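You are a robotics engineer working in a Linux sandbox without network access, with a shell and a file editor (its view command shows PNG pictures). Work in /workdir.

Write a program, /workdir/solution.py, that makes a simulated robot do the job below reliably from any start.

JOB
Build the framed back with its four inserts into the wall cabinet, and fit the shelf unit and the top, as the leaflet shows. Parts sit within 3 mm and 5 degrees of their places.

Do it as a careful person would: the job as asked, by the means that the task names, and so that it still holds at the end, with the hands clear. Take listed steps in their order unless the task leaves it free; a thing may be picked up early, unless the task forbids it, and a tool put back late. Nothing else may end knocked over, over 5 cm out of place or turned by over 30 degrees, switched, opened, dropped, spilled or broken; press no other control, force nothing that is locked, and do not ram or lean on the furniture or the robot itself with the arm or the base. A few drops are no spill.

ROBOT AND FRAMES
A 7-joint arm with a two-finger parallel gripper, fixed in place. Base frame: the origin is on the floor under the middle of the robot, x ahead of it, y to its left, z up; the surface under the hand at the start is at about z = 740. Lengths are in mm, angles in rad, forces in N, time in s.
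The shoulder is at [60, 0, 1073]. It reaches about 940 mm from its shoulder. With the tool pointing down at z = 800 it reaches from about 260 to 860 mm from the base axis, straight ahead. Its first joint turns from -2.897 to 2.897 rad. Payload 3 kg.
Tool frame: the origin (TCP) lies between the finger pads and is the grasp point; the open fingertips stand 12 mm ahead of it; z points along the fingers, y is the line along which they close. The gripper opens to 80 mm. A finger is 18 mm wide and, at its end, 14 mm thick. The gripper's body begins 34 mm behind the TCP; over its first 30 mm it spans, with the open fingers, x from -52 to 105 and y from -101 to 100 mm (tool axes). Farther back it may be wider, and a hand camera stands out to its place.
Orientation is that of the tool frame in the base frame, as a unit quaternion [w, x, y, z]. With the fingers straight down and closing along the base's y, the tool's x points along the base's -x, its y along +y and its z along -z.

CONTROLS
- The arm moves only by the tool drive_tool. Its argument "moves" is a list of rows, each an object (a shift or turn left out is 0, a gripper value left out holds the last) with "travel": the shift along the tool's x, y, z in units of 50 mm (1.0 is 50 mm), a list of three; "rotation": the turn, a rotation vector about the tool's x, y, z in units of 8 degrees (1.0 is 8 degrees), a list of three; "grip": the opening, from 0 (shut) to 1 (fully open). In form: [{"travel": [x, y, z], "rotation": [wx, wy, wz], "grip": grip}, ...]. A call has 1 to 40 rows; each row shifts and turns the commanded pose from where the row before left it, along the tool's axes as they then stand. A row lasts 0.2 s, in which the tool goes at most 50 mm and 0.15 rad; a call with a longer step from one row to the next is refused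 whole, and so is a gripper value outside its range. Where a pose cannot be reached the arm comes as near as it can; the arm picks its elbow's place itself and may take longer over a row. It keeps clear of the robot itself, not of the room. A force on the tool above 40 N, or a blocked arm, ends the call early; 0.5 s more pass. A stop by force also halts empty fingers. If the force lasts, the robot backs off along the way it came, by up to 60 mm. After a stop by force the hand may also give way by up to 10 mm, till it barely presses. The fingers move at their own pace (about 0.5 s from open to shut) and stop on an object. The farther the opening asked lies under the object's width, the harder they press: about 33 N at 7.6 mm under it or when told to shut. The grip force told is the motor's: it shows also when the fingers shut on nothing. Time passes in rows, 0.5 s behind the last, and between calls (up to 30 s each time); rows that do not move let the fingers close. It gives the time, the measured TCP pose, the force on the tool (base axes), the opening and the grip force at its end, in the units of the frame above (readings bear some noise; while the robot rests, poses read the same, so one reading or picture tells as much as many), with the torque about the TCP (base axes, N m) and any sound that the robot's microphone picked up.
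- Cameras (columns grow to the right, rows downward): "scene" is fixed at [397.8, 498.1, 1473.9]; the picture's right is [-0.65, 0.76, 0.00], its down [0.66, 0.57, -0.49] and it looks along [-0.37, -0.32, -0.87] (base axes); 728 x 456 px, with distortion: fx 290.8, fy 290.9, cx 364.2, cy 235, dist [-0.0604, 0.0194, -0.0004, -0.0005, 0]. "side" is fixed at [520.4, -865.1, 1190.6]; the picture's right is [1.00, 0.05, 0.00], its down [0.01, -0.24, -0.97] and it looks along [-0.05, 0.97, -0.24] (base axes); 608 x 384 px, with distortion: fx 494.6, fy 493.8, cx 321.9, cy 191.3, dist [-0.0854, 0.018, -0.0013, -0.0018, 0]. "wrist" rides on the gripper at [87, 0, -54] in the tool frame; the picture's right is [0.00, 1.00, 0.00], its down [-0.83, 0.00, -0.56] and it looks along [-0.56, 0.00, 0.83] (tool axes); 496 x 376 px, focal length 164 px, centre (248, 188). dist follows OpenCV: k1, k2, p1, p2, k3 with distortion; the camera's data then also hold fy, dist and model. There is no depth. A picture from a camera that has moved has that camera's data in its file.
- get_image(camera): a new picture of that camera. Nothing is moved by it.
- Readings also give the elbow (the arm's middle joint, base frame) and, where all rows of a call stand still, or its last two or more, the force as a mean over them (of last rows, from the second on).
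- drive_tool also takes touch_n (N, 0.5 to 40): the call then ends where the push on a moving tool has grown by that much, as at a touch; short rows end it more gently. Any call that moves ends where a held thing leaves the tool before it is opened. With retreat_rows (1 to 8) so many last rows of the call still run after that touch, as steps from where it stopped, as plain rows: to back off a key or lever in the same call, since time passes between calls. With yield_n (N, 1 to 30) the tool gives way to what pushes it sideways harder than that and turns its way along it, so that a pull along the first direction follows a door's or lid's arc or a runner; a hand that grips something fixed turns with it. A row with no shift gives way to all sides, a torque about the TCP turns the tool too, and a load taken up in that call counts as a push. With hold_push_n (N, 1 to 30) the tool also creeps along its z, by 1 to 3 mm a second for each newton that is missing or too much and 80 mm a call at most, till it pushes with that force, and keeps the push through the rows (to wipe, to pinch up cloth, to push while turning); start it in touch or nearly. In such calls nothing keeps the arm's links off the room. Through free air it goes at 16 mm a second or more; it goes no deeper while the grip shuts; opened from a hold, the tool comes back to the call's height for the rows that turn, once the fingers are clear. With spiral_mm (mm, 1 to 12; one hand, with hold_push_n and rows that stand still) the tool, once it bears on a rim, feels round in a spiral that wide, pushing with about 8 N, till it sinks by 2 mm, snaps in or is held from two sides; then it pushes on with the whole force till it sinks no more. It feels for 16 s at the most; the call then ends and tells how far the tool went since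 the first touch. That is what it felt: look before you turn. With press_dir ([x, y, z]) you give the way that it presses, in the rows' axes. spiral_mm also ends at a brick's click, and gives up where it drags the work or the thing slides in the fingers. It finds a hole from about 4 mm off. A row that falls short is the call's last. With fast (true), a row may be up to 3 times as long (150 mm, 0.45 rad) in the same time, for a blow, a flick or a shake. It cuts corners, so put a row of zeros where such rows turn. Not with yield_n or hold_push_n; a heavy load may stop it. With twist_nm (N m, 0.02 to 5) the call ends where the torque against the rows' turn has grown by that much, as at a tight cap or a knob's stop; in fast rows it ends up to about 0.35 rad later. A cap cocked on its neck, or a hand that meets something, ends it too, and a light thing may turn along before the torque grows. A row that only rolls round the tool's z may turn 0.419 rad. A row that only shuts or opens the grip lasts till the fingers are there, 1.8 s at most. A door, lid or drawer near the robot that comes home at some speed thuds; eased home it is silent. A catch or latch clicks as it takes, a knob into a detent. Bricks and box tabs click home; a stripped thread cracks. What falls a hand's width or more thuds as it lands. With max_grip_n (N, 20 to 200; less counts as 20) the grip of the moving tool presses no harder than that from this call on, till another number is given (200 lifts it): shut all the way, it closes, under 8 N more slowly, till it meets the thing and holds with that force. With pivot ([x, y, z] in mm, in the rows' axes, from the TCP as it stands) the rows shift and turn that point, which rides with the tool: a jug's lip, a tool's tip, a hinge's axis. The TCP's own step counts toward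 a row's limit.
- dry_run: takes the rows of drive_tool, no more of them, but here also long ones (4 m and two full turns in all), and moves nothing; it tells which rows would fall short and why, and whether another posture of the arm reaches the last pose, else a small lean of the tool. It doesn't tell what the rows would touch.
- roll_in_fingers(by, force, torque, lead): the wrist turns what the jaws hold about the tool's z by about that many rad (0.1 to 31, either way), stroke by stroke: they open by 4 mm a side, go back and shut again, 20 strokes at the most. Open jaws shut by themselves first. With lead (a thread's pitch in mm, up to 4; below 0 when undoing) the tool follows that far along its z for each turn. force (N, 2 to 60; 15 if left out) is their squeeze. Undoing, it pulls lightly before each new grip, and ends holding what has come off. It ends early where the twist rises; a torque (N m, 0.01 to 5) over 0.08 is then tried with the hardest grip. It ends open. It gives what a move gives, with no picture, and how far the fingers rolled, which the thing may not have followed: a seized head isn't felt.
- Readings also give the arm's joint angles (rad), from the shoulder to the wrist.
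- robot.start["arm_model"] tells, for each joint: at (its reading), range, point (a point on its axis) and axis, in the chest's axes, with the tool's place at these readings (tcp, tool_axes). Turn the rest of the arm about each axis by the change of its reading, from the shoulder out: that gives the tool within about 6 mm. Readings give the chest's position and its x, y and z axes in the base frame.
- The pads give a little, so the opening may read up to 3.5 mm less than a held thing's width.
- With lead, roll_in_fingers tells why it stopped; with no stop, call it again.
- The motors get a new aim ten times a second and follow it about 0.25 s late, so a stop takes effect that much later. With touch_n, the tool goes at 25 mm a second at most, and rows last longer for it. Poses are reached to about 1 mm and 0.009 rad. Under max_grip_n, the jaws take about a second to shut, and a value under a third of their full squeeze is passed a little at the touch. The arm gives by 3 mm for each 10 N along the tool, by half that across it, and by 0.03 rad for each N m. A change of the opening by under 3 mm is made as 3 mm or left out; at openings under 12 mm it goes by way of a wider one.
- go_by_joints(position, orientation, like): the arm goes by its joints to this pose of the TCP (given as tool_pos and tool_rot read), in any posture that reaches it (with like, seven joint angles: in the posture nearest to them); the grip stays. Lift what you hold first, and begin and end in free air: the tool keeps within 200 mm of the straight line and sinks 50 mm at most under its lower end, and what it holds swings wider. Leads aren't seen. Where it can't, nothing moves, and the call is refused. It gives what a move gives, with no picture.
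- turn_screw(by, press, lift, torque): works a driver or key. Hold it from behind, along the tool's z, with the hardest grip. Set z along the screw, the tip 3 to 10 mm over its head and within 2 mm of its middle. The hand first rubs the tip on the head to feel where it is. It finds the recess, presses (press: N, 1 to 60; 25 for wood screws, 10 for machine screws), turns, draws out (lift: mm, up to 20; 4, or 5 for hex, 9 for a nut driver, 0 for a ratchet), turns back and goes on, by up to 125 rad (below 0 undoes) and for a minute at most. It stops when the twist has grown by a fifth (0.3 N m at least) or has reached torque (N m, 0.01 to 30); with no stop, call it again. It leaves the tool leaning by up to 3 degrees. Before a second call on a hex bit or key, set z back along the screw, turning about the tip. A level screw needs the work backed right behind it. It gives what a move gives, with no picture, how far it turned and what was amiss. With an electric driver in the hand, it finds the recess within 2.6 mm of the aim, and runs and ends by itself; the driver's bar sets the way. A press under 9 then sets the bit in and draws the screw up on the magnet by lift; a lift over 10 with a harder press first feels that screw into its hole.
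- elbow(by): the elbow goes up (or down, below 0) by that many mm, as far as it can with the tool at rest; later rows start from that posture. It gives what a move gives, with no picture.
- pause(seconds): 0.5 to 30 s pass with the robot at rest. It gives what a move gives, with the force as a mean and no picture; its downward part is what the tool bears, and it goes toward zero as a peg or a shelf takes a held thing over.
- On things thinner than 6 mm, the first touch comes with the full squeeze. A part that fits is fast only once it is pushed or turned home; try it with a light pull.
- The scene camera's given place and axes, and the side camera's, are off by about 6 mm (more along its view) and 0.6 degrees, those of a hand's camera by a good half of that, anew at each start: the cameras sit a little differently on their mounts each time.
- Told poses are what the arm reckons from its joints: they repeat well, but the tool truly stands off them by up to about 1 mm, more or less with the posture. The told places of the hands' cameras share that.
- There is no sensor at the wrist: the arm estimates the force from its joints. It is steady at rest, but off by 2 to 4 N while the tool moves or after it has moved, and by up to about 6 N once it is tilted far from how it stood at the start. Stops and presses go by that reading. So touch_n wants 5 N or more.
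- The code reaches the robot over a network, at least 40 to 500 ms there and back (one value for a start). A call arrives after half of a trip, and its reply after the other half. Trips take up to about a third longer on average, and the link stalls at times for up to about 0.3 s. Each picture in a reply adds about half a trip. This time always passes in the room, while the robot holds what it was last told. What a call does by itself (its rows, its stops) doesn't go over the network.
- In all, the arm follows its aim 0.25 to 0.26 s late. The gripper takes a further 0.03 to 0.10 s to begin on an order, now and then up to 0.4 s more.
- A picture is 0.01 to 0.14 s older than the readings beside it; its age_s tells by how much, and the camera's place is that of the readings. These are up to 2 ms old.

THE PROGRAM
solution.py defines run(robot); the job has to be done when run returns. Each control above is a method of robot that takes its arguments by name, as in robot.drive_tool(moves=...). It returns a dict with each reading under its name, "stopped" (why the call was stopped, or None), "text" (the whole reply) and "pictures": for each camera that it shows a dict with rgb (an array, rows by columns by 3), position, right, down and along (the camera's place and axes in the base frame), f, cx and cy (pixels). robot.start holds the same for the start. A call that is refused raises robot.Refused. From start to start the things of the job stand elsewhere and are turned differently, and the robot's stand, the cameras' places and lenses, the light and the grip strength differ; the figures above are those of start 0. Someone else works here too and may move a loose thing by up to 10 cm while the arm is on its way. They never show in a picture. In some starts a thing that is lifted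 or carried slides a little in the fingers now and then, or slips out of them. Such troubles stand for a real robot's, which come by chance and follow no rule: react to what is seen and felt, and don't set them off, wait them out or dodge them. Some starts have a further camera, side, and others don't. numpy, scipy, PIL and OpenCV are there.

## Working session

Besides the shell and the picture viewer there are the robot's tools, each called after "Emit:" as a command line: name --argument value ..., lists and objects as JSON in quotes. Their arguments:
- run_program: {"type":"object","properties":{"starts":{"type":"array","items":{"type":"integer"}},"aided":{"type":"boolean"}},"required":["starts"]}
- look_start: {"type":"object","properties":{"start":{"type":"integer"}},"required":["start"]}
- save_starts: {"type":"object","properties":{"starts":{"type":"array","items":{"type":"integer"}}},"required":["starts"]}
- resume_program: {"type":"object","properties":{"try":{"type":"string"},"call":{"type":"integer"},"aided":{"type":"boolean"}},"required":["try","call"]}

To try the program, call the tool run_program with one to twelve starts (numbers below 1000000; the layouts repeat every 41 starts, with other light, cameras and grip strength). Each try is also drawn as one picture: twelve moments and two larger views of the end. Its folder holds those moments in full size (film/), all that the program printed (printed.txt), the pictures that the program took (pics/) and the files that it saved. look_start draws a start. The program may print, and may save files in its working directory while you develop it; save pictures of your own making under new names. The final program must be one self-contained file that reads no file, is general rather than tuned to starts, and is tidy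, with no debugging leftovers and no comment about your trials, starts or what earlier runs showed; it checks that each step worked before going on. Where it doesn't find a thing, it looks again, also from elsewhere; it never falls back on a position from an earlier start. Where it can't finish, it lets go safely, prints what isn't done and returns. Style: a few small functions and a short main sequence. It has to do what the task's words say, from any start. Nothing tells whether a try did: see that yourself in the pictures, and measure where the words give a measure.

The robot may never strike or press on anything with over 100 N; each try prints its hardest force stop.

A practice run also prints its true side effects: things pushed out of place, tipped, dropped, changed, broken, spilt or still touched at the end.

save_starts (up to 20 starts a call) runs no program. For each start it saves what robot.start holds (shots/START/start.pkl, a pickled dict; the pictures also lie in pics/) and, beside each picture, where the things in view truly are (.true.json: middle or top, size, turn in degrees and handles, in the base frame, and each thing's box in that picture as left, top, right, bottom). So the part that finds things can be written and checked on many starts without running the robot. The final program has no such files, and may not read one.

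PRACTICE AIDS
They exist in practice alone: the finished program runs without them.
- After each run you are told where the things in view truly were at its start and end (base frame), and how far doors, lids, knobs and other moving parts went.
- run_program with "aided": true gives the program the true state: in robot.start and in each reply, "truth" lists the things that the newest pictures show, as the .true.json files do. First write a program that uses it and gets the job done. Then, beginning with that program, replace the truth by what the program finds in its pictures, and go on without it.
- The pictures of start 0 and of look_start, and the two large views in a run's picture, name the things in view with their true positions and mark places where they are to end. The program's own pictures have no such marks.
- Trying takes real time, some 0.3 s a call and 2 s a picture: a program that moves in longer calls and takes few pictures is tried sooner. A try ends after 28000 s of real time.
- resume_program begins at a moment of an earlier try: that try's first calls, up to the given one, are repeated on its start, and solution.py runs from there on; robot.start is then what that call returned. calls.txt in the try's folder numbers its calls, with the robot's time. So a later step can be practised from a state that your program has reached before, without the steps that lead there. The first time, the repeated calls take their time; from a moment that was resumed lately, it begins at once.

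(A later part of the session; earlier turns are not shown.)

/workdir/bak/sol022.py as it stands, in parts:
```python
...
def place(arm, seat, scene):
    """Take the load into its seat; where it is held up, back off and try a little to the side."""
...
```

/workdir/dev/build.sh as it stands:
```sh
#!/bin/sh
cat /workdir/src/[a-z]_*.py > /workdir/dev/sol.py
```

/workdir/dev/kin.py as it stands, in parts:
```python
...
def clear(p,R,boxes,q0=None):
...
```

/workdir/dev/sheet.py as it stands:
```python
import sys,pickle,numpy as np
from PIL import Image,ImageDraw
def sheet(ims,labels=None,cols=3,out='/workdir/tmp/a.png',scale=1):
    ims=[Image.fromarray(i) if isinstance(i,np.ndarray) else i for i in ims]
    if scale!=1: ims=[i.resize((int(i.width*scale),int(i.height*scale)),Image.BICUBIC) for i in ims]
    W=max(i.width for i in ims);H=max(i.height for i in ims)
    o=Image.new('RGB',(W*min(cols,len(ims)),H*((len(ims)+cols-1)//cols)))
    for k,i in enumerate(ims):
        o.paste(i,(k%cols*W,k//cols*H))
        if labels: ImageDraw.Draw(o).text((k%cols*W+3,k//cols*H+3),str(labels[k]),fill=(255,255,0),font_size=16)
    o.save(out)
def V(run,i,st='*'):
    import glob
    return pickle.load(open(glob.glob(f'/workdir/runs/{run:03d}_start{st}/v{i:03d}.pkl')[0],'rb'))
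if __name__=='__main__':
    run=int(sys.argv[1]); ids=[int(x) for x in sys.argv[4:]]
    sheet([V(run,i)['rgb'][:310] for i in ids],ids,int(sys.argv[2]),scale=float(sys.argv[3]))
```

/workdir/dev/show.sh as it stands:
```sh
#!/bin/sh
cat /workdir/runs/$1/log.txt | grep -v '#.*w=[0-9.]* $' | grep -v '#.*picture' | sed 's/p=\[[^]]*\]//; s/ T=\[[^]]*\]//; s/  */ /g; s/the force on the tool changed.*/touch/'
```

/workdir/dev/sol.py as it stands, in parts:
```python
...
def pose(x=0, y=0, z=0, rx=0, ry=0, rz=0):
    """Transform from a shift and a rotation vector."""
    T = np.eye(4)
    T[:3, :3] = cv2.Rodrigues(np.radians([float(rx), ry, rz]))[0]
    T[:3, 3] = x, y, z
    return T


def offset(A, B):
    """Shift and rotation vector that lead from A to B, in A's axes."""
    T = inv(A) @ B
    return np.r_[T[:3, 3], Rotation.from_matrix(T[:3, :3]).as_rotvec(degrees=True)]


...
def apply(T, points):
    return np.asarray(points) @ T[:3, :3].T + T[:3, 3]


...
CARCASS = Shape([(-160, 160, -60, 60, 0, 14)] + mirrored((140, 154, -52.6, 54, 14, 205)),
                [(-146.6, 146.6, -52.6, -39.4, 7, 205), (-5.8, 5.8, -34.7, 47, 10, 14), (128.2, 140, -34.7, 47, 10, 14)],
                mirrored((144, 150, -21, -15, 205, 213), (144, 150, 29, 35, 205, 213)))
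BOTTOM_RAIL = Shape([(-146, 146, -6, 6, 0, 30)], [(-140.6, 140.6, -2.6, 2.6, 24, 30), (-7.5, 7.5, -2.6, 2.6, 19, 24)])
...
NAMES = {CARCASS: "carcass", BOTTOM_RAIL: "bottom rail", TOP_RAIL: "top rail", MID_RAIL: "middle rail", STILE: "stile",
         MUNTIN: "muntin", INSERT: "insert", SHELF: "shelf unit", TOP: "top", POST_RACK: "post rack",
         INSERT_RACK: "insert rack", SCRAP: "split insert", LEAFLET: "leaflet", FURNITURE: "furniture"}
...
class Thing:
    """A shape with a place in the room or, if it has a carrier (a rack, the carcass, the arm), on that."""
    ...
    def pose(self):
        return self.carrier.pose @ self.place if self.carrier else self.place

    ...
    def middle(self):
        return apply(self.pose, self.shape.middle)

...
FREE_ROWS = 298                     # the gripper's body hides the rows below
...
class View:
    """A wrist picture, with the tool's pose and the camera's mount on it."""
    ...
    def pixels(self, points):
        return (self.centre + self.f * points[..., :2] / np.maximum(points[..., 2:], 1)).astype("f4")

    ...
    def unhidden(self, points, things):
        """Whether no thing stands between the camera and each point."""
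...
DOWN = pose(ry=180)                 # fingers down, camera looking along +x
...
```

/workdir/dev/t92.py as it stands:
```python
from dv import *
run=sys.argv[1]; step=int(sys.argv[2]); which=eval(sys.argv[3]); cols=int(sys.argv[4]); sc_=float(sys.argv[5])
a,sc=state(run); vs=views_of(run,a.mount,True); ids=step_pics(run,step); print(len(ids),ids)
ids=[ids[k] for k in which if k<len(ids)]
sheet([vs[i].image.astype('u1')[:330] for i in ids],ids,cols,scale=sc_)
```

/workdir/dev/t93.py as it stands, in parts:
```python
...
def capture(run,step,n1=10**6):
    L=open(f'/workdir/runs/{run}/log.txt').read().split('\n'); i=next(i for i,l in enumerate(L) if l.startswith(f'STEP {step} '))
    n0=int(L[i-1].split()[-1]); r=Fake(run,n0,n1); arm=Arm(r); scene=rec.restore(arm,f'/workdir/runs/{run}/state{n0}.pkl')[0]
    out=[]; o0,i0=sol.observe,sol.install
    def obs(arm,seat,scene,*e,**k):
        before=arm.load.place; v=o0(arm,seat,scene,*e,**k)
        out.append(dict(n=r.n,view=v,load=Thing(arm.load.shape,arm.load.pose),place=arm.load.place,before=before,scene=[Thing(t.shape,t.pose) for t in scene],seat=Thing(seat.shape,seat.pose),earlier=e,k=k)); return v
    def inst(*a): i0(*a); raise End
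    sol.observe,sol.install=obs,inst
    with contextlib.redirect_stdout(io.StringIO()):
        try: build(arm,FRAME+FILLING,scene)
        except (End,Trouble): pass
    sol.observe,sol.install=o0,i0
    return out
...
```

View /workdir/tmp/a.png

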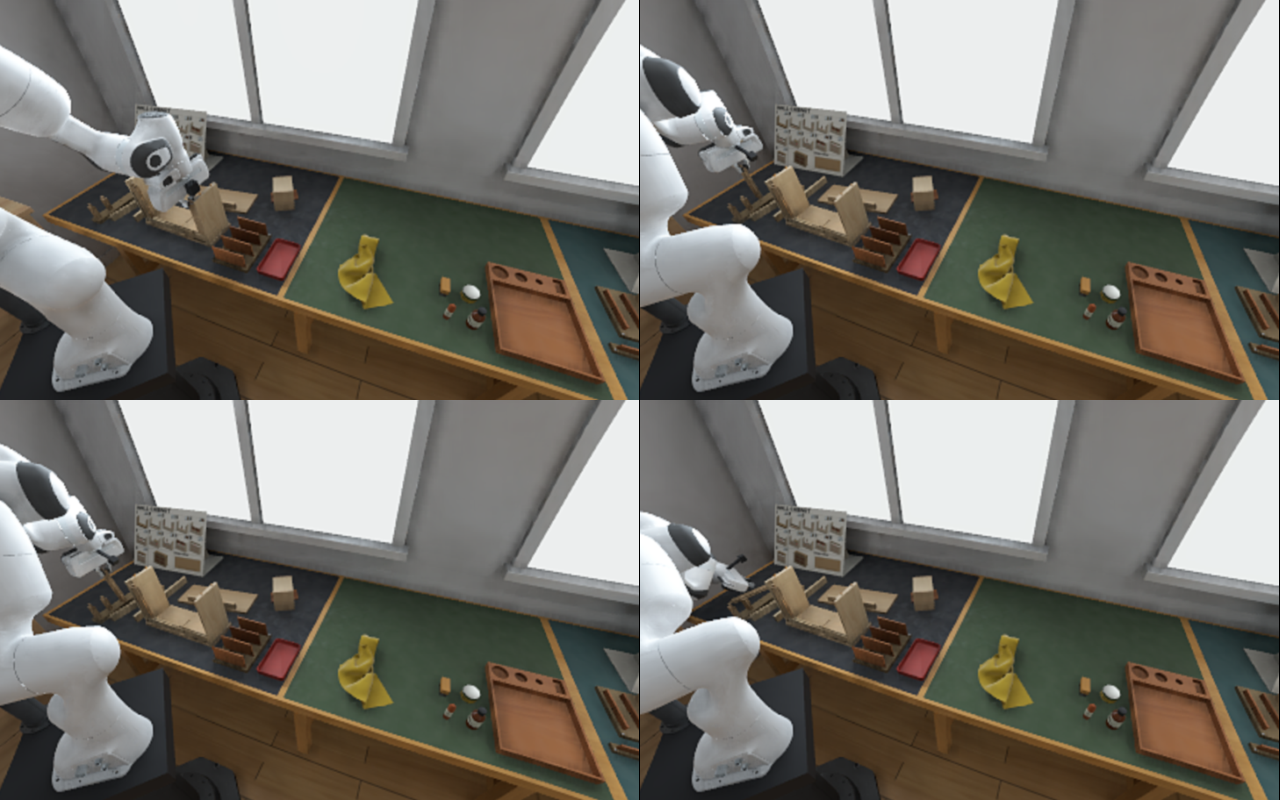

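```bash
cd /workdir && dev/build.sh && cd dev && cat > t97.py <<'E'
from t93 import *
def wire(v,things,z,box,cols):
    im=cv2.resize(v.image.clip(0,255).astype('u1'),None,fx=z,fy=z,interpolation=cv2.INTER_CUBIC)
    for t,col in zip(things,cols):
        P=apply(t.pose,t.shape.points+0.03*t.shape.outward); ok=v.unhidden(P,things)
        for p in v.pixels(apply(inv(v.camera),P[ok])): cv2.circle(im,(int((p[0]+.5)*z*16-8),int((p[1]+.5)*z*16-8)),10,col,-1,cv2.LINE_AA,4)
    return im[box[1]*z:box[3]*z,box[0]*z:box[2]*z]
run,step,which=sys.argv[1],int(sys.argv[2]),eval(sys.argv[3]); box=eval(sys.argv[4]); z=int(sys.argv[5]); C=capture(run,step); ims=[];lab=[]
print([c['n'] for c in C])
for k in which:
    c=C[k]; T=[c['load']]+[t for t in c['scene'] if t.shape in (BOTTOM_RAIL,CARCASS)]
    ims+=[wire(c['view'],[],z,box,[]),wire(c['view'],T,z,box,[(0,255,255),(255,0,0),(0,255,0),(0,255,0)])]; lab+=[c['n']]*2
sheet(ims,lab,len(ims))
E
python3 t97.py 035_start278 2 '[0,1,2,3,10,12]' '(232,110,264,326)' 4
```

```text
[130, 133, 138, 144, 153, 162, 171, 180, 188, 196, 204, 213, 216, 223, 231, 239, 247, 255, 263, 271, 279, 349, 352, 357]
```

View /workdir/tmp/a.png

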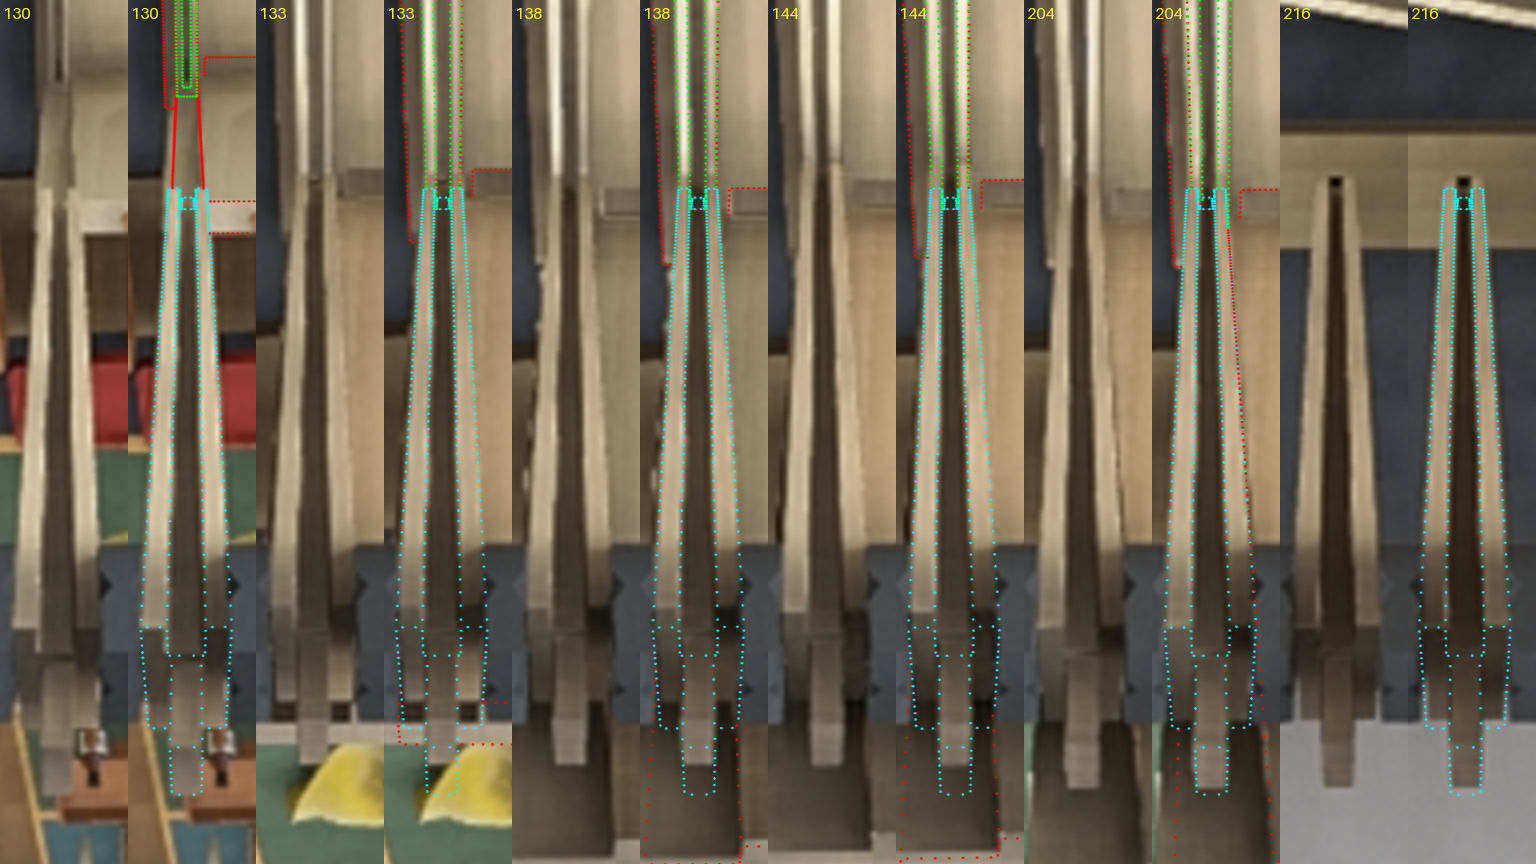

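```bash
cd /workdir && ls runs | tail -60 | tr '\n' ' '; df -h . | tail -1; free -g | head -2; cat dev/top.py | head -70; cat dev/rec.py; cat dev/use.sh
```

```text
028_start110 028_start115 028_start194 028_start52 028_start54 028_start55 028_start64 028_start65 028_start70 028_start72 028_start77 028_start91 029_start54 030_start0 030_start1 030_start127 030_start16 030_start17 030_start194 030_start3 030_start35 030_start52 030_start64 030_start77 031_start0 031_start1 031_start2 031_start3 031_start4 031_start5 032_start6 032_start7 032_start8 032_start9 033_start205 033_start206 033_start207 033_start210 033_start211 033_start213 033_start215 033_start217 033_start220 033_start221 033_start223 033_start224 034_start250 034_start253 035_start250 035_start257 035_start259 035_start266 035_start267 035_start268 035_start269 035_start271 035_start272 035_start276 035_start278 035_start281 /dev/vda        252G  9.3G   72G  12% /
               total        used        free      shared  buff/cache   available
Mem:               3           0           3           0           0           3
from t14 import *
def plan_view(scene,hands=(),s=0.5):
    im=np.full((int(1250*s),int(1100*s),3),40,'u1')
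    px=lambda P:np.c_[(P[:,0]+100)*s,(1000-P[:,1])*s].round().astype('i4')
    B=[(apply(t.pose,list(itertools.product(*b))),t) for t in scene for b in t.shape.hull]
    for C,t in sorted(B,key=lambda c:c[0][:,2].max()):
        h=C[:,2].max()-BENCH; cv2.fillConvexPoly(im,cv2.convexHull(px(C)),(int(90+min(h,200)*.8),int(160-min(h,200)*.5),70))
    for T,op in hands:
        for b in hand(op).hull: cv2.polylines(im,[cv2.convexHull(px(apply(T,list(itertools.product(*b)))))],True,(120,200,255))
    cv2.circle(im,tuple(px(SHOULDER[None])[0]),int(796*s),(255,255,255)); cv2.circle(im,tuple(px(SHOULDER[None])[0]),5,(255,255,255))
    return im
if __name__=='__main__':
    S=list(map(int,sys.argv[1:])); sheet([plan_view(scene_of(s),s=.42) for s in S],S,4)
"""Dev wrapper: records every call and reply."""
import os; os.environ['OMP_NUM_THREADS']='1'
import sys,pickle,time,traceback,numpy as np
np.set_printoptions(suppress=True,precision=2,linewidth=170)
class Rec:
    def __init__(s,robot):
        s.robot=robot; s.start=robot.start; s.Refused=robot.Refused; s.f=open('calls.pkl','wb'); s.n=0; s.t0=time.time(); s.wait=0
        pickle.dump(('start',{},dict(robot.start)),s.f)
    def __getattr__(s,name):
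        def call(**kw):
            t=time.time(); s.n+=1
            try: r=getattr(s.robot,name)(**kw)
            except s.Refused as e:
                pickle.dump((name,kw,str(e)),s.f); print(f'  #{s.n} {name} REFUSED',e); raise
            s.wait+=time.time()-t
            pickle.dump((name,kw,dict(r)),s.f); s.f.flush()
            if name not in('get_image','pause'):
                print(f"""  #{s.n} {name[:5]} t={r.get('clock')} p={r.get('tool_pos')} F={r.get("wrist_force")} T={r.get("torque")} w={r.get('gripper_width')} {(r.get('stopped') or '')[:60]}""")
            elif name=='get_image': print(f'  #{s.n} picture')
            return r
        return call
def wrap(fn,robot):
    out=sys.stdout; sys.stdout=open('log.txt','w',buffering=1); r=Rec(robot)
    try: fn(r)
    except Exception: traceback.print_exc(file=sys.stdout); print(traceback.format_exc()[-300:],file=out)
    print('real %.0f s, waiting %.0f s, %d calls'%(time.time()-r.t0,r.wait,r.n))
    sys.stdout=out
    print(''.join(l for l in open('log.txt') if l.startswith(('!','real','Not done')))[-600:])
def load(d):
    L=[]
    with open(d+'/calls.pkl','rb') as f:
        while True:
            try: L.append(pickle.load(f))
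            except EOFError: return L
def save(robot,arm,scene,**extra):
    """state for resume_program, by call number"""
    idx=lambda c: None if c is None else 'arm' if c is arm else scene.index(c)
    one=lambda t: t and (t.name,t.place,idx(t.carrier))
    pickle.dump(dict(v=2,mount=arm.mount,aim=arm.aim,load=one(arm.load),home=one(arm.home),scene=[one(t) for t in scene],extra=extra),open(f'state{robot.n}.pkl','wb'))
    print('== state',robot.n)
def restore(arm,path):
    import sol
    SH={v:k for k,v in sol.NAMES.items()}
    S=pickle.load(open(path,'rb')); arm.mount[:]=S['mount']; arm.aim=S['aim']
    if 'v' not in S:
        scene=[sol.Thing(SH[n],T) for n,T,d in S['scene']]
        for t,(n,T,d) in zip(scene,S['scene']):
            if d.get('seat') is not None: t.carrier,t.place=scene[0],d['seat']
            elif t.shape in sol.FLAT:
                t.carrier=[r for r in scene if r.shape is (sol.INSERT_RACK if t.shape is sol.INSERT else sol.POST_RACK)][0]; t.pose=T
                t.place=min((p for s,p in sol.CONTENTS[t.carrier.shape]),key=lambda p:np.linalg.norm((p-t.place)[:3,3]))
        return scene,S['extra']
    scene=[sol.Thing(SH[n],T) for n,T,c in S['scene']]
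    car=lambda c: None if c is None else arm if c=='arm' else scene[c]
    for t,(n,T,c) in zip(scene,S['scene']): t.carrier=car(c)
    arm.load,arm.home=[x and sol.Thing(SH[x[0]],x[1],car(x[2])) for x in (S['load'],S['home'])]
    return scene,S['extra']
#!/bin/sh
# use.sh 'RESUME=...' 'STOP=3' ... : writes the dev solution.py
cd /workdir/dev; ./build.sh; cp wrapper.py ../solution.py; for a in "$@"; do echo "$a" >> ../solution.py; done
```

```bash
cd /workdir/dev && cat > t98.py <<'E'
"""collect in-hand views of flat parts -> tmp/inhand/RUN.pkl"""
from t93 import *
os.makedirs('/workdir/tmp/inhand',exist_ok=True)
cache={}; l0=rec.load
def load(d):
    if d not in cache: cache.clear(); cache[d]=l0(d)
    return cache[d]
rec.load=load
def lite(v): return dict(image=v.image[:,208:288].astype('u1'),f=v.f,centre=v.centre-(208,0),tool=v.tool,mount=v.mount.copy())
for run in sys.argv[1:]:
    out=[]
    for l in open(f'/workdir/runs/{run}/log.txt'):
        if l.startswith('STEP') and l.split()[2] in ('stile','muntin','insert'):
            step=int(l.split()[1])
            try: C=capture(run,step)
            except Exception as e: print(run,step,'ERR',repr(e)[:80]); continue
            seq=[]
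            for c in C:
                seq.append(dict(n=c['n'],view=lite(c['view']),earlier=[lite(e) for e in c['earlier']],name=c['load'].name,place=c['place'],before=c['before'],k=c['k'],seat=c['seat'].pose,scene=[(t.name,t.pose) for t in c['scene']]))
            out.append((step,seq))
    pickle.dump(out,open(f'/workdir/tmp/inhand/{run}.pkl','wb')); print(run,[(s,len(q)) for s,q in out],flush=True)
E
R=$(ls ../runs | grep '^03[35]'); A=$(echo "$R" | awk 'NR%2'); B=$(echo "$R" | awk 'NR%2==0')
(timeout 560 python3 t98.py $A > ../tmp/c1.txt 2>&1 &) ; timeout 560 python3 t98.py $B > ../tmp/c2.txt 2>&1; sleep 5; cat ../tmp/c1.txt ../tmp/c2.txt
```

```text
033_start205 [(1, 4), (2, 4), (3, 3), (4, 6), (5, 6), (8, 3), (9, 5), (10, 5)]
033_start207 [(1, 4), (2, 4), (3, 3), (4, 6), (5, 6), (8, 3), (9, 5), (10, 7)]
033_start211 [(1, 4), (2, 4), (3, 3), (4, 6), (5, 6), (8, 3), (9, 7), (10, 5)]
033_start215 [(1, 4), (2, 4), (3, 3), (4, 6), (5, 7), (8, 3), (9, 5), (10, 8)]
033_start220 [(1, 4), (2, 4), (3, 3), (4, 7), (5, 6), (8, 3), (9, 5), (10, 5)]
033_start223 [(1, 4), (2, 4), (3, 3), (4, 6), (5, 6), (8, 3), (9, 5), (10, 5)]
033_start206 [(1, 4), (2, 4), (3, 3), (4, 6), (5, 6), (8, 3), (9, 5), (10, 5)]
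033_start210 [(1, 4), (2, 4), (3, 3), (4, 6), (5, 6), (8, 3), (9, 5), (10, 5)]
033_start213 [(1, 4), (2, 4), (3, 3), (4, 6), (5, 6), (8, 3), (9, 5), (10, 5)]
033_start217 [(1, 4), (2, 4), (3, 3), (4, 6), (5, 6), (8, 3), (9, 5), (10, 5)]
033_start221 [(1, 4), (2, 4), (3, 3), (4, 6), (5, 6), (8, 3), (9, 5), (10, 5)]
033_start224 [(1, 4), (2, 4), (3, 3), (4, 7), (5, 6), (8, 3), (9, 5), (10, 5)]
```

```bash
cd /workdir/dev && R=$(ls ../runs | grep '^035' | grep -v 272); A=$(echo "$R" | awk 'NR%2'); B=$(echo "$R" | awk 'NR%2==0')
(nohup python3 t98.py $A > ../tmp/c1.txt 2>&1 &) ; (nohup python3 t98.py $B > ../tmp/c2.txt 2>&1 &) ; cd ..; grep -h '^   slip' runs/02[5-9]*/log.txt runs/03[035]*/log.txt | awk '{g=$NF+0; if (g>0.04) print}' | sort | uniq | head -80; grep -h '^   slip' runs/02[5-9]*/log.txt runs/03[035]*/log.txt | wc -l
```

```text
   slip [ 0.  -1.4] 0.62 0.25 +0.21
   slip [ 0. -1.] 0.52 0.25 +0.08
   slip [ 0.25 -2.2 ] 0.64 0.76 +0.34
   slip [ 0.25 -3.  ] 0.63 0.57 +0.47
   slip [ 0.5 -1.6] 0.62 0.25 +0.18
   slip [ 0.75 -0.4 ] 0.47 0.38 +0.10
   slip [ 0.75 -0.4 ] 0.52 0.46 +0.10
   slip [ 0.75 -2.  ] 0.40 0.64 +0.15
   slip [ 0.75 -2.4 ] 0.67 0.75 +0.14
   slip [-0.25  3.  ] 0.55 0.47 +0.08
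   slip [-0.25  3.  ] 0.57 0.40 +0.07
   slip [-0.25 -1.2 ] 0.64 0.25 +0.26
   slip [-0.25 -1.8 ] 0.64 0.62 +0.41
   slip [-0.5  1.6] 0.49 0.31 +0.05
   slip [-0.5 -0.4] 0.62 0.25 +0.08
   slip [-0.5 -0.8] 0.38 0.25 +0.05
   slip [-0.5 -1. ] 0.34 0.25 +0.09
   slip [-0.5 -1.4] 0.56 0.25 +0.22
   slip [-1.  -1.4] 0.33 0.40 +0.06
   slip [-1.  5.] 0.39 0.20 +0.23
   slip [-10.75  -3.6 ] 0.44 0.22 +0.20
   slip [-11.75  -2.  ] 0.51 0.54 +0.41
   slip [-13.25  -5.  ] 0.42 0.65 +0.11
   slip [-13.5   8.2] 0.64 0.62 +0.32
   slip [-16.75   2.8 ] 0.55 0.74 +0.26
   slip [-19.5  -2. ] 0.70 0.44 +0.55
   slip [-20.   -0.4] 0.59 0.63 +0.43
   slip [-22.    1.8] 0.66 0.57 +0.41
   slip [-9.75  2.8 ] 0.55 0.71 +0.05
   slip [0.  1.2] 0.55 0.59 +0.06
   slip [0.5 1.8] 0.58 0.66 +0.06
   slip [0.5 1.8] 0.73 0.79 +0.21
   slip [0.75 0.2 ] 0.59 0.66 +0.08
   slip [0.75 1.  ] 0.75 0.57 +0.15
   slip [0.75 3.  ] 0.31 0.65 +0.06
   slip [0.75 7.  ] 0.62 0.25 +0.07
709
```

```bash
cd /workdir && sleep 540; cat tmp/c1.txt tmp/c2.txt
```

```text
035_start250 [(1, 4), (2, 4), (3, 3), (4, 6), (5, 6), (8, 3), (9, 5), (10, 5)]
035_start259 [(1, 4), (2, 4), (3, 3), (4, 6), (5, 6), (8, 3), (9, 5), (10, 5)]
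035_start267 [(1, 4), (2, 4), (3, 3), (4, 6), (5, 6), (8, 3), (9, 5), (10, 5)]
035_start269 [(1, 4), (2, 4), (3, 3), (4, 6), (5, 6), (8, 3), (9, 5), (10, 5)]
035_start276 [(1, 4), (2, 4), (3, 3), (4, 6), (5, 6), (8, 3), (9, 5), (10, 7)]
035_start281 [(1, 4), (2, 4), (3, 3), (4, 6), (5, 6), (8, 3), (9, 5), (10, 5)]
035_start257 [(1, 4), (2, 4), (3, 3), (4, 6), (5, 6), (8, 3), (9, 5), (10, 5)]
035_start266 [(1, 4), (2, 4), (3, 3), (4, 6), (5, 6), (8, 3), (9, 32)]
035_start268 [(1, 4), (2, 4), (3, 3), (4, 6), (5, 6), (8, 3), (9, 5), (10, 5)]
035_start271 [(1, 4), (2, 4), (3, 3), (4, 6), (5, 6), (8, 3), (9, 5), (10, 5)]
035_start278 [(1, 4), (2, 24)]
```

```bash
cd /workdir/dev && cat > t99.py <<'E'
from dv import *
SH={v:k for k,v in NAMES.items()}
def mk(d):
    v=View.__new__(View); v.__dict__.update(d); v.image=d['image'].astype('f4'); return v
def tables(load,views,scene,zs,turns):
    shape, view, pads = load.shape, views[-1], pose(*inv(load.place)[:3, 3])
    i = (shape.axis == 1) & (abs(shape.points[:, 1]) < 5.2) & (shape.points[:, 0] * load.place[0, 0] > -20)
    i[i] = view.unhidden(apply(load.pose, shape.points[i] + 0.03 * shape.outward[i]), [load])
    upper = shape.points[i, 2] > shape.middle[2]
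    if upper.all() or not upper.any(): return None
    slips = np.array(list(itertools.product(zs,turns)))
    places = load.place @ pads @ (np.array([pose(z=z) for z in zs])[:,None]@np.array([pose(ry=t) for t in turns])[None]).reshape(-1,4,4) @ inv(pads)
    points = shape.points[i] @ places[:, :3, :3].transpose(0, 2, 1) + places[:, None, :3, 3]
    u, ev = view.pixels(apply(inv(view.mount), points)), []
    for image in (cv2.blur(np.log(v.image + 20), (3, 1)) for v in views):
        fine = cv2.filter2D(image, -1, np.array([-1, -1, -1, 5, 6, 0, -6, -5, 1, 1, 1])[:, None] / 12)
        step = norm(cv2.remap(fine, u, None, cv2.INTER_CUBIC), axis=2)
        ev.append(step / (step + 0.15))
    clear = view.unhidden(apply(view.tool, points).reshape(-1, 3) - (0, 0, 4), scene).reshape(points.shape[:2])
    return slips,np.array(ev),clear & (u[..., 1] < FREE_ROWS + 8),upper,u,shape.points[i]
class H: pass
def items(runs=None):
    for f in sorted(glob.glob('/workdir/tmp/inhand/*.pkl')):
        run=os.path.basename(f)[:-4]
        if runs and run not in runs: continue
        for step,seq in pickle.load(open(f,'rb')):
            for k,c in enumerate(seq):
                v=mk(c['view']); prev=mk(c['earlier'][0]) if c['earlier'] else mk(seq[k-1]['view'])
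                h=H(); h.pose=v.tool
                yield run,step,k,c,Thing(SH[c['name']],c['place'],h),[prev,v],[Thing(SH[n],T) for n,T in c['scene']]
if __name__=='__main__':
    out=[]
    for run,step,k,c,load,views,scene in items():
        if abs(load.place[1,1])<0.9: continue
        T=tables(load,views,scene,np.arange(-12,4.1,0.25),np.arange(-7,7.1,0.2))
        if T is None: print(run,step,k,'none'); continue
        slips,ev,ok,upper,u,P=T
        e=np.where(ok,ev.min(0),0.25); e1=np.where(ok,ev[-1],0.25)
        out.append(dict(run=run,step=step,k=k,name=c['name'],top=e[:,upper].mean(1).astype('f2'),bottom=e[:,~upper].mean(1).astype('f2'),top1=e1[:,upper].mean(1).astype('f2'),bottom1=e1[:,~upper].mean(1).astype('f2'),dz=(views[1].tool-views[0].tool)[2,3],n=c['n'],grasp=offset(DOWN,inv(load.place))))
    pickle.dump((slips,out),open('/workdir/tmp/slip_tables.pkl','wb'))
E
time python3 t99.py
```

```text
Still running in the background as job /tmp/bash_jobs.1000/9b01c091fe4f (pid 14639).
```

```bash
cat /tmp/bash_jobs.1000/9b01c091fe4f/stdout /tmp/bash_jobs.1000/9b01c091fe4f/stderr | tail; ps aux | grep t99 | head -3; free -m
```

```text
agent    14920  0.0  0.0   4320  2668 ?        S    04:02   0:00 grep t99
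               total        used        free      shared  buff/cache   available
Mem:            3984         503        3335          13         388        3481
Swap:              0           0           0
```

```bash
cd /workdir && dev/show.sh 035_start278 | cut -c1-170 | sed -n '255,420p' | grep -v '^ at\|^ #' | head -120; tail -30 runs/035_start278/log.txt | cut -c1-170
```

```text
 RETRY
 held [-0. 0.68 -0. 0.23 0. 0. ]
 end [-2.66 -0.55 9.41 -0.31 -0.01 -0.11] left 9.4
 RETRY
 travel 40 2 [0, 0]
 fit carcass 0.85 [-0.03 0.27 0.28 0. -0. 0.07] 0.85 [-0.04 0.28 0.3 0. -0. 0.07]
 hold stile 5.3 [ 12. 0. -143. 0. -12. 0.] [0. 0. 0. 0. 0. 0.]
 travel 40 2 [0, 0]
 watch [('middle rail', 0.98)]
 far fit 0.03 [ 0.07 -0.2 0.01 0.03 -0.01 0.08]
 travel 40 2 [0, 0]
 travel 40 2 [0, 0]
 travel 40 2 [0, 0]
 watch [('carcass', 0.69), ('top', 0.85), ('middle rail', 0.92), ('top rail', 0.98)]
 stile 4 0.66 1.51 [-57. 673. 758.] [-0.01 0.99 -0.14]
 stile 4 0.66 1.04 [-58. 673. 758.] [ 0.02 -0.99 -0.14]
 stile 4 0.66 1.27 [-58. 673. 760.] [ 0.52 0.84 -0.13]
 stile 4 0.66 1.02 [-58. 673. 758.] [-0.04 -0.99 -0.14]
 stile 4 0.66 1.27 [-58. 673. 760.] [ 0.52 0.84 -0.13]
 stile 4 0.66 1.0 [-58. 673. 758.] [-0.11 -0.98 -0.14]
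 stile 4 0.65 1.26 [-58. 673. 760.] [ 0.52 0.84 -0.13]
 stile 4 0.65 0.99 [-58. 673. 758.] [-0.09 -0.99 -0.14]
 stile 4 0.65 1.04 [-57. 674. 760.] [-0.19 0.97 -0.13]
 stile 4 0.65 1.52 [-57. 673. 760.] [ 0.19 -0.97 -0.14]
 stile 5 0.65 1.54 [-57. 673. 758.] [ 0.09 -0.99 -0.14]
 stile 5 0.65 1.03 [-57. 673. 760.] [-0.18 0.97 -0.14]
 stile 4 0.64 1.01 [-58. 673. 758.] [0.01 0.99 0.14]
 stile 4 0.64 1.26 [-58. 673. 762.] [ 0.54 -0.84 0.11]
! found again stile [-17.06 22.74 24.57 -83.29 65.16 -63.24] [ 0.09 -0.99 -0.14]
 travel 40 2 [0, 0]
 travel 40 3 [0, 40]
 travel 30 2 [40, 0]
 travel 32 3 [0, 0]
 stile 4 0.63 1.14 [-57. 675. 759.] [ 0.45 0.88 -0.13]
 stile 4 0.63 1.5 [-58. 673. 756.] [-0.03 -0.99 -0.14]
 stile 4 0.62 1.16 [-57. 675. 758.] [ 0.41 0.9 -0.13]
 stile 4 0.62 1.5 [-58. 673. 756.] [-0.03 -0.99 -0.14]
 stile 4 0.61 0.94 [-58. 673. 756.] [-0.01 0.99 -0.14]
 stile 4 0.61 1.49 [-58. 673. 756.] [-0.03 -0.99 -0.14]
 stile 4 0.61 1.15 [-57. 675. 758.] [ 0.41 0.9 -0.13]
 stile 4 0.61 1.49 [-58. 673. 756.] [-0.03 -0.99 -0.14]
 stile 5 0.61 1.49 [-58. 673. 756.] [-0.03 -0.99 -0.14]
 stile 5 0.61 0.93 [-58. 673. 756.] [-0.01 0.99 -0.14]
 stile 5 0.61 1.49 [-58. 673. 756.] [-0.03 -0.99 -0.14]
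 stile 5 0.61 0.93 [-58. 673. 756.] [-0.01 0.99 -0.14]
 stile 5 0.61 1.48 [-58. 673. 756.] [-0.03 -0.99 -0.14]
 stile 5 0.61 0.93 [-58. 673. 756.] [-0.01 0.99 -0.13]
 stile 5 0.61 1.48 [-58. 673. 756.] [-0.03 -0.99 -0.14]
 stile 5 0.61 0.93 [-58. 673. 756.] [-0.01 0.99 -0.14]
 stile 4 0.61 0.81 [-67. 680. 755.] [-0.01 0.99 -0.14]
 stile 4 0.61 1.48 [-58. 673. 756.] [-0.04 -0.99 -0.14]
 stile 5 0.6 1.48 [-58. 673. 756.] [-0.03 -0.99 -0.14]
 stile 5 0.6 0.93 [-58. 673. 756.] [-0.01 0.99 -0.14]
! measured stile [-16.62 22.88 22.4 -77.97 69.38 -58.13] [-0.03 -0.99 -0.14]
 shift stile -0.8 [ -0. -10.75 -83. -54.34 -54.34 -77.6 ] [0. 0. 0. 0. 0. 0.] [142.14 6.65 77.36 6.21 -59.77 -5.82] 50
 travel 27 2 [0, 0]
 watch [('middle rail', 0.97), ('top rail', 0.94), ('stile', 0.93)]
 far fit 0.93 [-0.15 -0.21 0.01 -0.01 -0.03 -0.01]
 near fit 0.97 [ 0.1 -0.2 -0.21 0.01 0.02 0. ]
 gripped 27.4 [0.34 0.27 0.06 0.05 0.23 0.04]
 hold stile 0.4 [ -0. -11.34 -65. -37.5 -37.5 -84.22] [0. 0. 0. 0. 0. 0.]
 travel 40 2 [0, 0]
 watch [('top', 0.67), ('middle rail', 0.93), ('top rail', 0.93), ('stile', 0.94)]
 far fit 0.94 [ 0.1 -0.41 0.41 -0.01 0.08 0. ]
 near fit 0.95 [ 0.15 0.17 0.14 0.02 -0.01 -0. ]
 gripped 27.4 [-0.07 -0.01 -0.48 -0.2 0.12 0.13]
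 travel 40 3 [0, 0]
 fit stile 0.59 [-0.51 -0.48 0. 0.07 0.49 -0.02] 0.86 [-1.56 -1.42 -3.53 1.89 -1.46 -0.01]
 fit stile 0.81 [-0.43 -0.18 0.14 -0.49 -0. 0.02] 0.75 [-0.34 -0.35 0.13 -0.2 0.22 -0.02]
 fit stile 0.72 [ 0.05 -0.2 0.31 0.12 0.2 0.01] 0.71 [-0.06 -0.37 0.44 0.38 0.03 0.01]
 end [-0.02 -0.4 0.72 -0.12 0.17 0.2 ] left 0.8
! stood up stile 0
 hold stile 5.3 [ 12. 0. -143. 0. -12. 0.] [0. 0. 0. 0. 0. 0.]
 travel 40 2 [80, 0]
 watch [('middle rail', 0.79)]
 far fit 0.00 [ 0.3 -0.52 -0.14 0.02 -0.01 0.07]
 travel 40 2 [0, 0]
 travel 40 2 [0, 0]
 travel 40 2 [0, 0]
 watch [('carcass', 0.69), ('top', 0.84), ('middle rail', 0.65), ('top rail', 0.96)]
 stile 0 0.59 0.13 [ 5. 678. 818.] [-0.41 -0.12 0.9 ]
 stile 0 0.59 0.73 [ -1. 672. 821.] [0.49 0.22 0.84]
 stile 0 0.54 0.55 [ 24. 658. 826.] [0.26 0.74 0.62]
 stile 0 0.54 0.07 [ 18. 650. 824.] [-0.4 -0.69 0.6 ]
 stile 0 0.53 0.04 [ 25. 661. 816.] [-0.27 -0.73 0.62]
 stile 0 0.53 0.54 [ 27. 659. 816.] [0.28 0.81 0.52]
 stile 1 0.52 0.04 [ 27. 662. 824.] [-0.17 -0.82 0.54]
 stile 1 0.52 0.52 [ 29. 665. 823.] [0.12 0.8 0.59]
 stile 1 0.52 0.03 [ 30. 667. 821.] [-0.08 -0.85 0.51]
 stile 1 0.52 0.53 [ 25. 664. 819.] [0.18 0.87 0.45]
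 stile 0 0.52 0.53 [ 21. 663. 813.] [0.27 0.79 0.55]
 stile 0 0.52 0.06 [ 16. 656. 813.] [-0.42 -0.77 0.47]
 stile 1 0.5 0.05 [ -4. 673. 821.] [-0.52 -0.22 0.82]
 stile 1 0.5 0.64 [ -5. 670. 819.] [0.53 0.28 0.8 ]
 stile 4 0.46 0.42 [ 15. 657. 777.] [0.3 0.88 0.36]
 stile 4 0.46 -0.0 [ 12. 658. 784.] [-0.32 -0.9 0.29]
 stile 2 0.46 -0.0 [-18. 660. 836.] [-0.47 -0.51 0.72]
 stile 2 0.46 0.59 [-17. 660. 841.] [0.64 0.48 0.6 ]
 stile 2 0.46 0.0 [-20. 660. 826.] [-0.49 -0.53 0.69]
 stile 2 0.46 0.59 [-19. 660. 829.] [0.67 0.5 0.55]
 stile 4 0.18 0.4 [-167. 822. 760.] [-0. 1. -0.]
 stile 4 0.18 -0.07 [-161. 813. 760.] [-0. -1. -0.]
 travel 40 2 [0, 0]
 travel 40 2 [0, 0]
 travel 40 2 [0, 0]
 watch [('carcass', 0.72), ('top', 0.84), ('shelf unit', 0.91), ('middle rail', 0.61), ('top rail', 0.9)]
 stile 1 0.5 0.58 [ 7. 672. 841.] [ 0.17 -0.57 0.8 ]
 stile 1 0.5 0.12 [ 13. 675. 837.] [-0.21 0.67 0.71]
 stile 1 0.49 0.59 [ 12. 676. 829.] [ 0.08 -0.57 0.82]
 stile 1 0.49 0.1 [ 9. 675. 828.] [-0.1 0.64 0.76]
 stile 0 0.48 0.57 [ 10. 675. 824.] [ 0.08 -0.53 0.84]
 stile 0 0.48 0.1 [ 12. 677. 823.] [-0.11 0.58 0.81]
 stile 0 0.47 0.58 [ 12. 677. 828.] [ 0.08 -0.57 0.82]
 stile 0 0.47 0.08 [ 11. 676. 829.] [-0.04 0.56 0.83]
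 stile 1 0.47 0.57 [ 14. 679. 816.] [ 0.07 -0.67 0.74]
 stile 1 0.47 0.09 [ 12. 678. 818.] [-0.12 0.59 0.8 ]
 stile 0 0.44 0.03 [ 6. 691. 800.] [-0.28 0.66 0.7 ]
 stile 0 0.44 0.51 [ 8. 692. 799.] [ 0.28 -0.67 0.69]
 stile 0 0.43 -0.11 [ -2. 701. 809.] [-0.47 -0.12 0.87]
 stile 0 0.43 0.53 [ 13. 697. 805.] [0.66 0.18 0.73]
    stile 4 0.43 0.03 [  6. 688. 837.] [-0.02 -0.84 -0.55]
    stile 0 0.43 -0.02 [  7. 692. 811.] [0.02 0.68 0.73]
    stile 0 0.43 0.54 [  7. 692. 811.] [-0.01 -0.67  0.74]
    stile 4 0.41 0.51 [ 12. 697. 790.] [ 0.21  0.78 -0.59]
    stile 4 0.41 -0.13 [  8. 695. 786.] [-0.15 -0.72 -0.68]
    stile 1 0.4 -0.07 [  2. 693. 826.] [-0.46 -0.52  0.72]
    stile 1 0.4 0.47 [ 13. 686. 823.] [0.49 0.53 0.69]
    stile 4 0.37 -0.17 [  2. 709. 796.] [-0.45  0.43 -0.78]
    stile 4 0.37 0.33 [ 21. 705. 782.] [ 0.41 -0.69 -0.6 ]
    stile 4 0.37 -0.03 [  1. 692. 781.] [-0.23  0.84  0.49]
    stile 4 0.37 0.33 [  2. 692. 781.] [ 0.17 -0.8   0.58]
    stile 4 0.35 -0.05 [ -1. 690. 787.] [-0.42  0.89  0.17]
    stile 4 0.35 0.42 [ -1. 689. 791.] [ 0.34 -0.92  0.17]
    stile 4 0.27 0.04 [ 99. 944. 760.] [0. 1. 0.]
    stile 4 0.27 0.71 [107. 945. 760.] [-0. -1.  0.]
    stile 4 0.24 0.45 [-28. 963. 746.] [ 0.  1. -0.]
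    stile 4 0.24 -0.04 [-28. 962. 746.] [-0. -1. -0.]
    stile 4 0.22 0.69 [183. 878. 759.] [-0.  1.  0.]
    stile 4 0.22 0.01 [179. 874. 760.] [ 0. -1.  0.]
    stile 4 0.17 0.55 [-87. 532. 745.] [-0.  1.  0.]
    stile 4 0.17 -0.1 [-96. 517. 746.] [ 0. -1. -0.]
    stile 4 0.17 0.04 [249. 193. 761.] [ 0.  1. -0.]
    stile 4 0.17 0.56 [250. 193. 761.] [-0. -1. -0.]
    stile 4 0.17 0.5 [-189.  801.  745.] [0. 1. 0.]
    stile 4 0.17 0.01 [-191.  799.  745.] [-0. -1.  0.]
  #394 drive t=696.2 p=[488.4, 495.0, 1199.0] F=[1.7, -0.8, -1.0] T=[0.01, 0.09, -0.09] w=27.4 
Not done, as the stile is not found. Still to fit: stile, muntin, insert, insert, middle rail, shelf unit, muntin, insert, insert, top rail, top.
== state 394
! end
real 1745 s, waiting 1579 s, 394 calls
```

```bash
cd /workdir && awk '/#34[5-9] /,/#369 /' runs/035_start278/log.txt | cut -c1-190 | grep -v '^    stile' | head -70; cd dev; python3 t92.py 035_start278 2 'range(38,46)' 4 0.8
```

```text
  #346 picture
  #347 drive t=586.8 p=[20.6, 660.9, 862.0] F=[1.6, -1.7, -0.6] T=[0.16, -0.11, -0.15] w=27.4 
  #349 picture
   fit stile 0.59 [-0.51 -0.48  0.    0.07  0.49 -0.02] 0.86 [-1.56 -1.42 -3.53  1.89 -1.46 -0.01]
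  #350 drive t=590.1 p=[22.1, 661.4, 839.5] F=[2.7, -1.2, 0.8] T=[0.01, -0.08, -0.09] w=27.4 
  #352 picture
   fit stile 0.81 [-0.43 -0.18  0.14 -0.49 -0.    0.02] 0.75 [-0.34 -0.35  0.13 -0.2   0.22 -0.02]
  #353 drive t=593.2 p=[22.3, 661.5, 831.6] F=[1.0, -0.2, 0.0] T=[0.01, -0.1, 0.07] w=27.4 
   at [ 0.  0. 18.  0.  0.  0.] [ 0.19 -0.4  18.01 -0.03 -0.07  0.22] 
  #354 drive t=594.4 p=[22.5, 661.4, 828.3] F=[1.6, -0.6, -0.1] T=[0.0, -0.06, 0.0] w=27.4 
   at [ 0.  0. 15.  0.  0.  0.] [ 0.4  -0.33 14.71 -0.03 -0.07  0.22] 
  #355 drive t=596.2 p=[22.3, 661.7, 814.3] F=[1.3, -0.6, -0.3] T=[-0.01, 0.07, -0.06] w=27.4 stopped in row 4: the force on the tool changed by as much a
   at [ 0.  0. -3.  0.  0.  0.] [ 0.06 -0.25  0.71 -0.03 -0.07  0.22] STOP
  #357 picture
   fit stile 0.72 [ 0.05 -0.2   0.31  0.12  0.2   0.01] 0.71 [-0.06 -0.37  0.44  0.38  0.03  0.01]
   end [-0.02 -0.4   0.72 -0.12  0.17  0.2 ] left 0.8
  #358 drive t=599.1 p=[22.4, 661.8, 814.3] F=[1.3, 0.0, -1.1] T=[0.01, 0.05, -0.05] w=32.3 
  #359 drive t=600.5 p=[22.4, 662.5, 843.8] F=[1.3, -1.2, -2.0] T=[-0.12, 0.06, -0.22] w=32.3 
  #360 drive t=601.6 p=[23.0, 662.1, 894.3] F=[3.2, -0.9, 0.0] T=[-0.06, 0.09, -0.47] w=32.3 
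! stood up stile 0
   hold stile 5.3 [  12.    0. -143.    0.  -12.    0.] [0. 0. 0. 0. 0. 0.]
  #361 drive t=603.5 p=[22.7, 662.1, 894.0] F=[3.2, -1.0, 0.1] T=[-0.05, 0.1, -0.48] w=27.4 
   travel 40 2 [80, 0]
  #362 drive t=605.0 p=[23.5, 661.4, 973.2] F=[2.4, -0.1, -2.0] T=[-0.08, 0.23, -0.21] w=27.4 
  #363 go_by t=608.6 p=[20.8, 643.3, 977.8] F=[1.7, -0.4, -0.9] T=[-0.13, 0.18, 0.11] w=27.4 
  #365 picture
   watch [('middle rail', 0.79)]
   far fit 0.00 [ 0.3  -0.52 -0.14  0.02 -0.01  0.07]
  #366 drive t=611.0 p=[20.7, 643.3, 977.6] F=[1.2, 0.9, -1.4] T=[-0.27, 0.17, 0.1] w=27.4 
   travel 40 2 [0, 0]
  #367 go_by t=614.8 p=[12.8, 652.2, 1060.0] F=[1.6, -1.0, -2.0] T=[-0.03, 0.07, -0.06] w=27.4 
  #369 picture
52 [116, 119, 127, 130, 133, 138, 144, 153, 162, 171, 180, 188, 196, 204, 210, 213, 216, 223, 231, 239, 247, 255, 263, 271, 279, 287, 291, 295, 298, 301, 304, 309, 313, 317, 321, 324, 335, 338, 346, 349, 352, 357, 365, 369, 372, 375, 378, 381, 384, 387, 390, 393]
```

View /workdir/tmp/a.png

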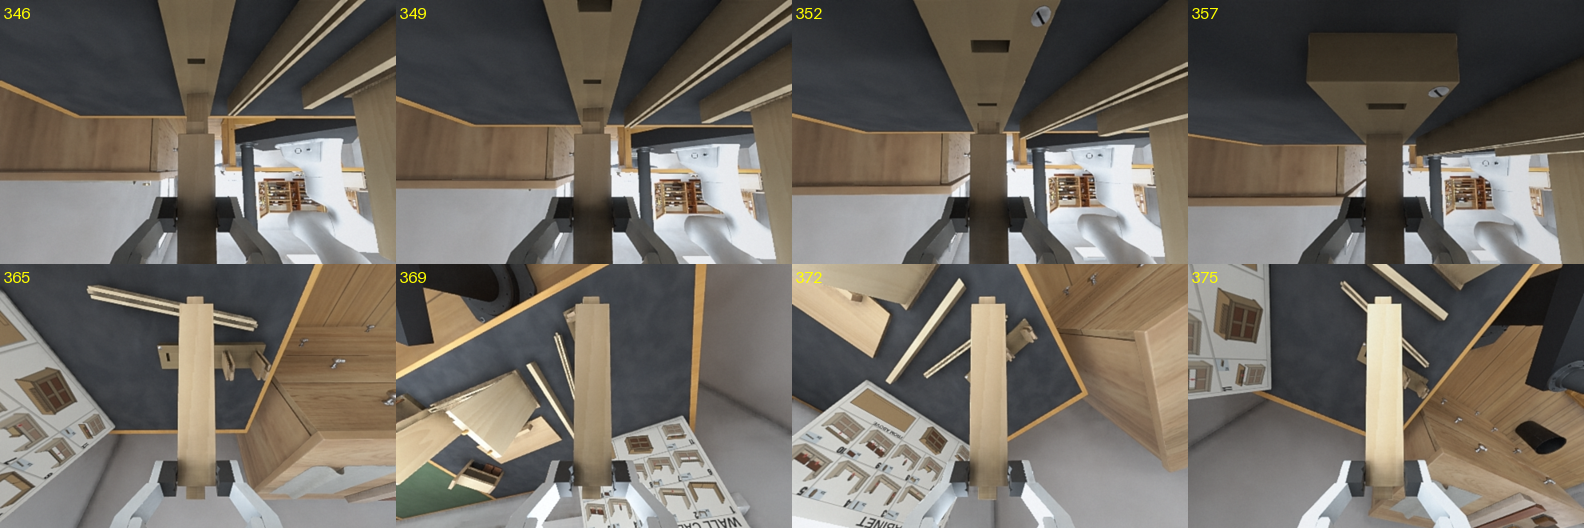

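```bash
sleep 200; cat /tmp/bash_jobs.1000/9b01c091fe4f/stdout /tmp/bash_jobs.1000/9b01c091fe4f/stderr | tail -5; ls -la /workdir/tmp/slip_tables.pkl
```

```text
ls: cannot access '/workdir/tmp/slip_tables.pkl': No such file or directory
```

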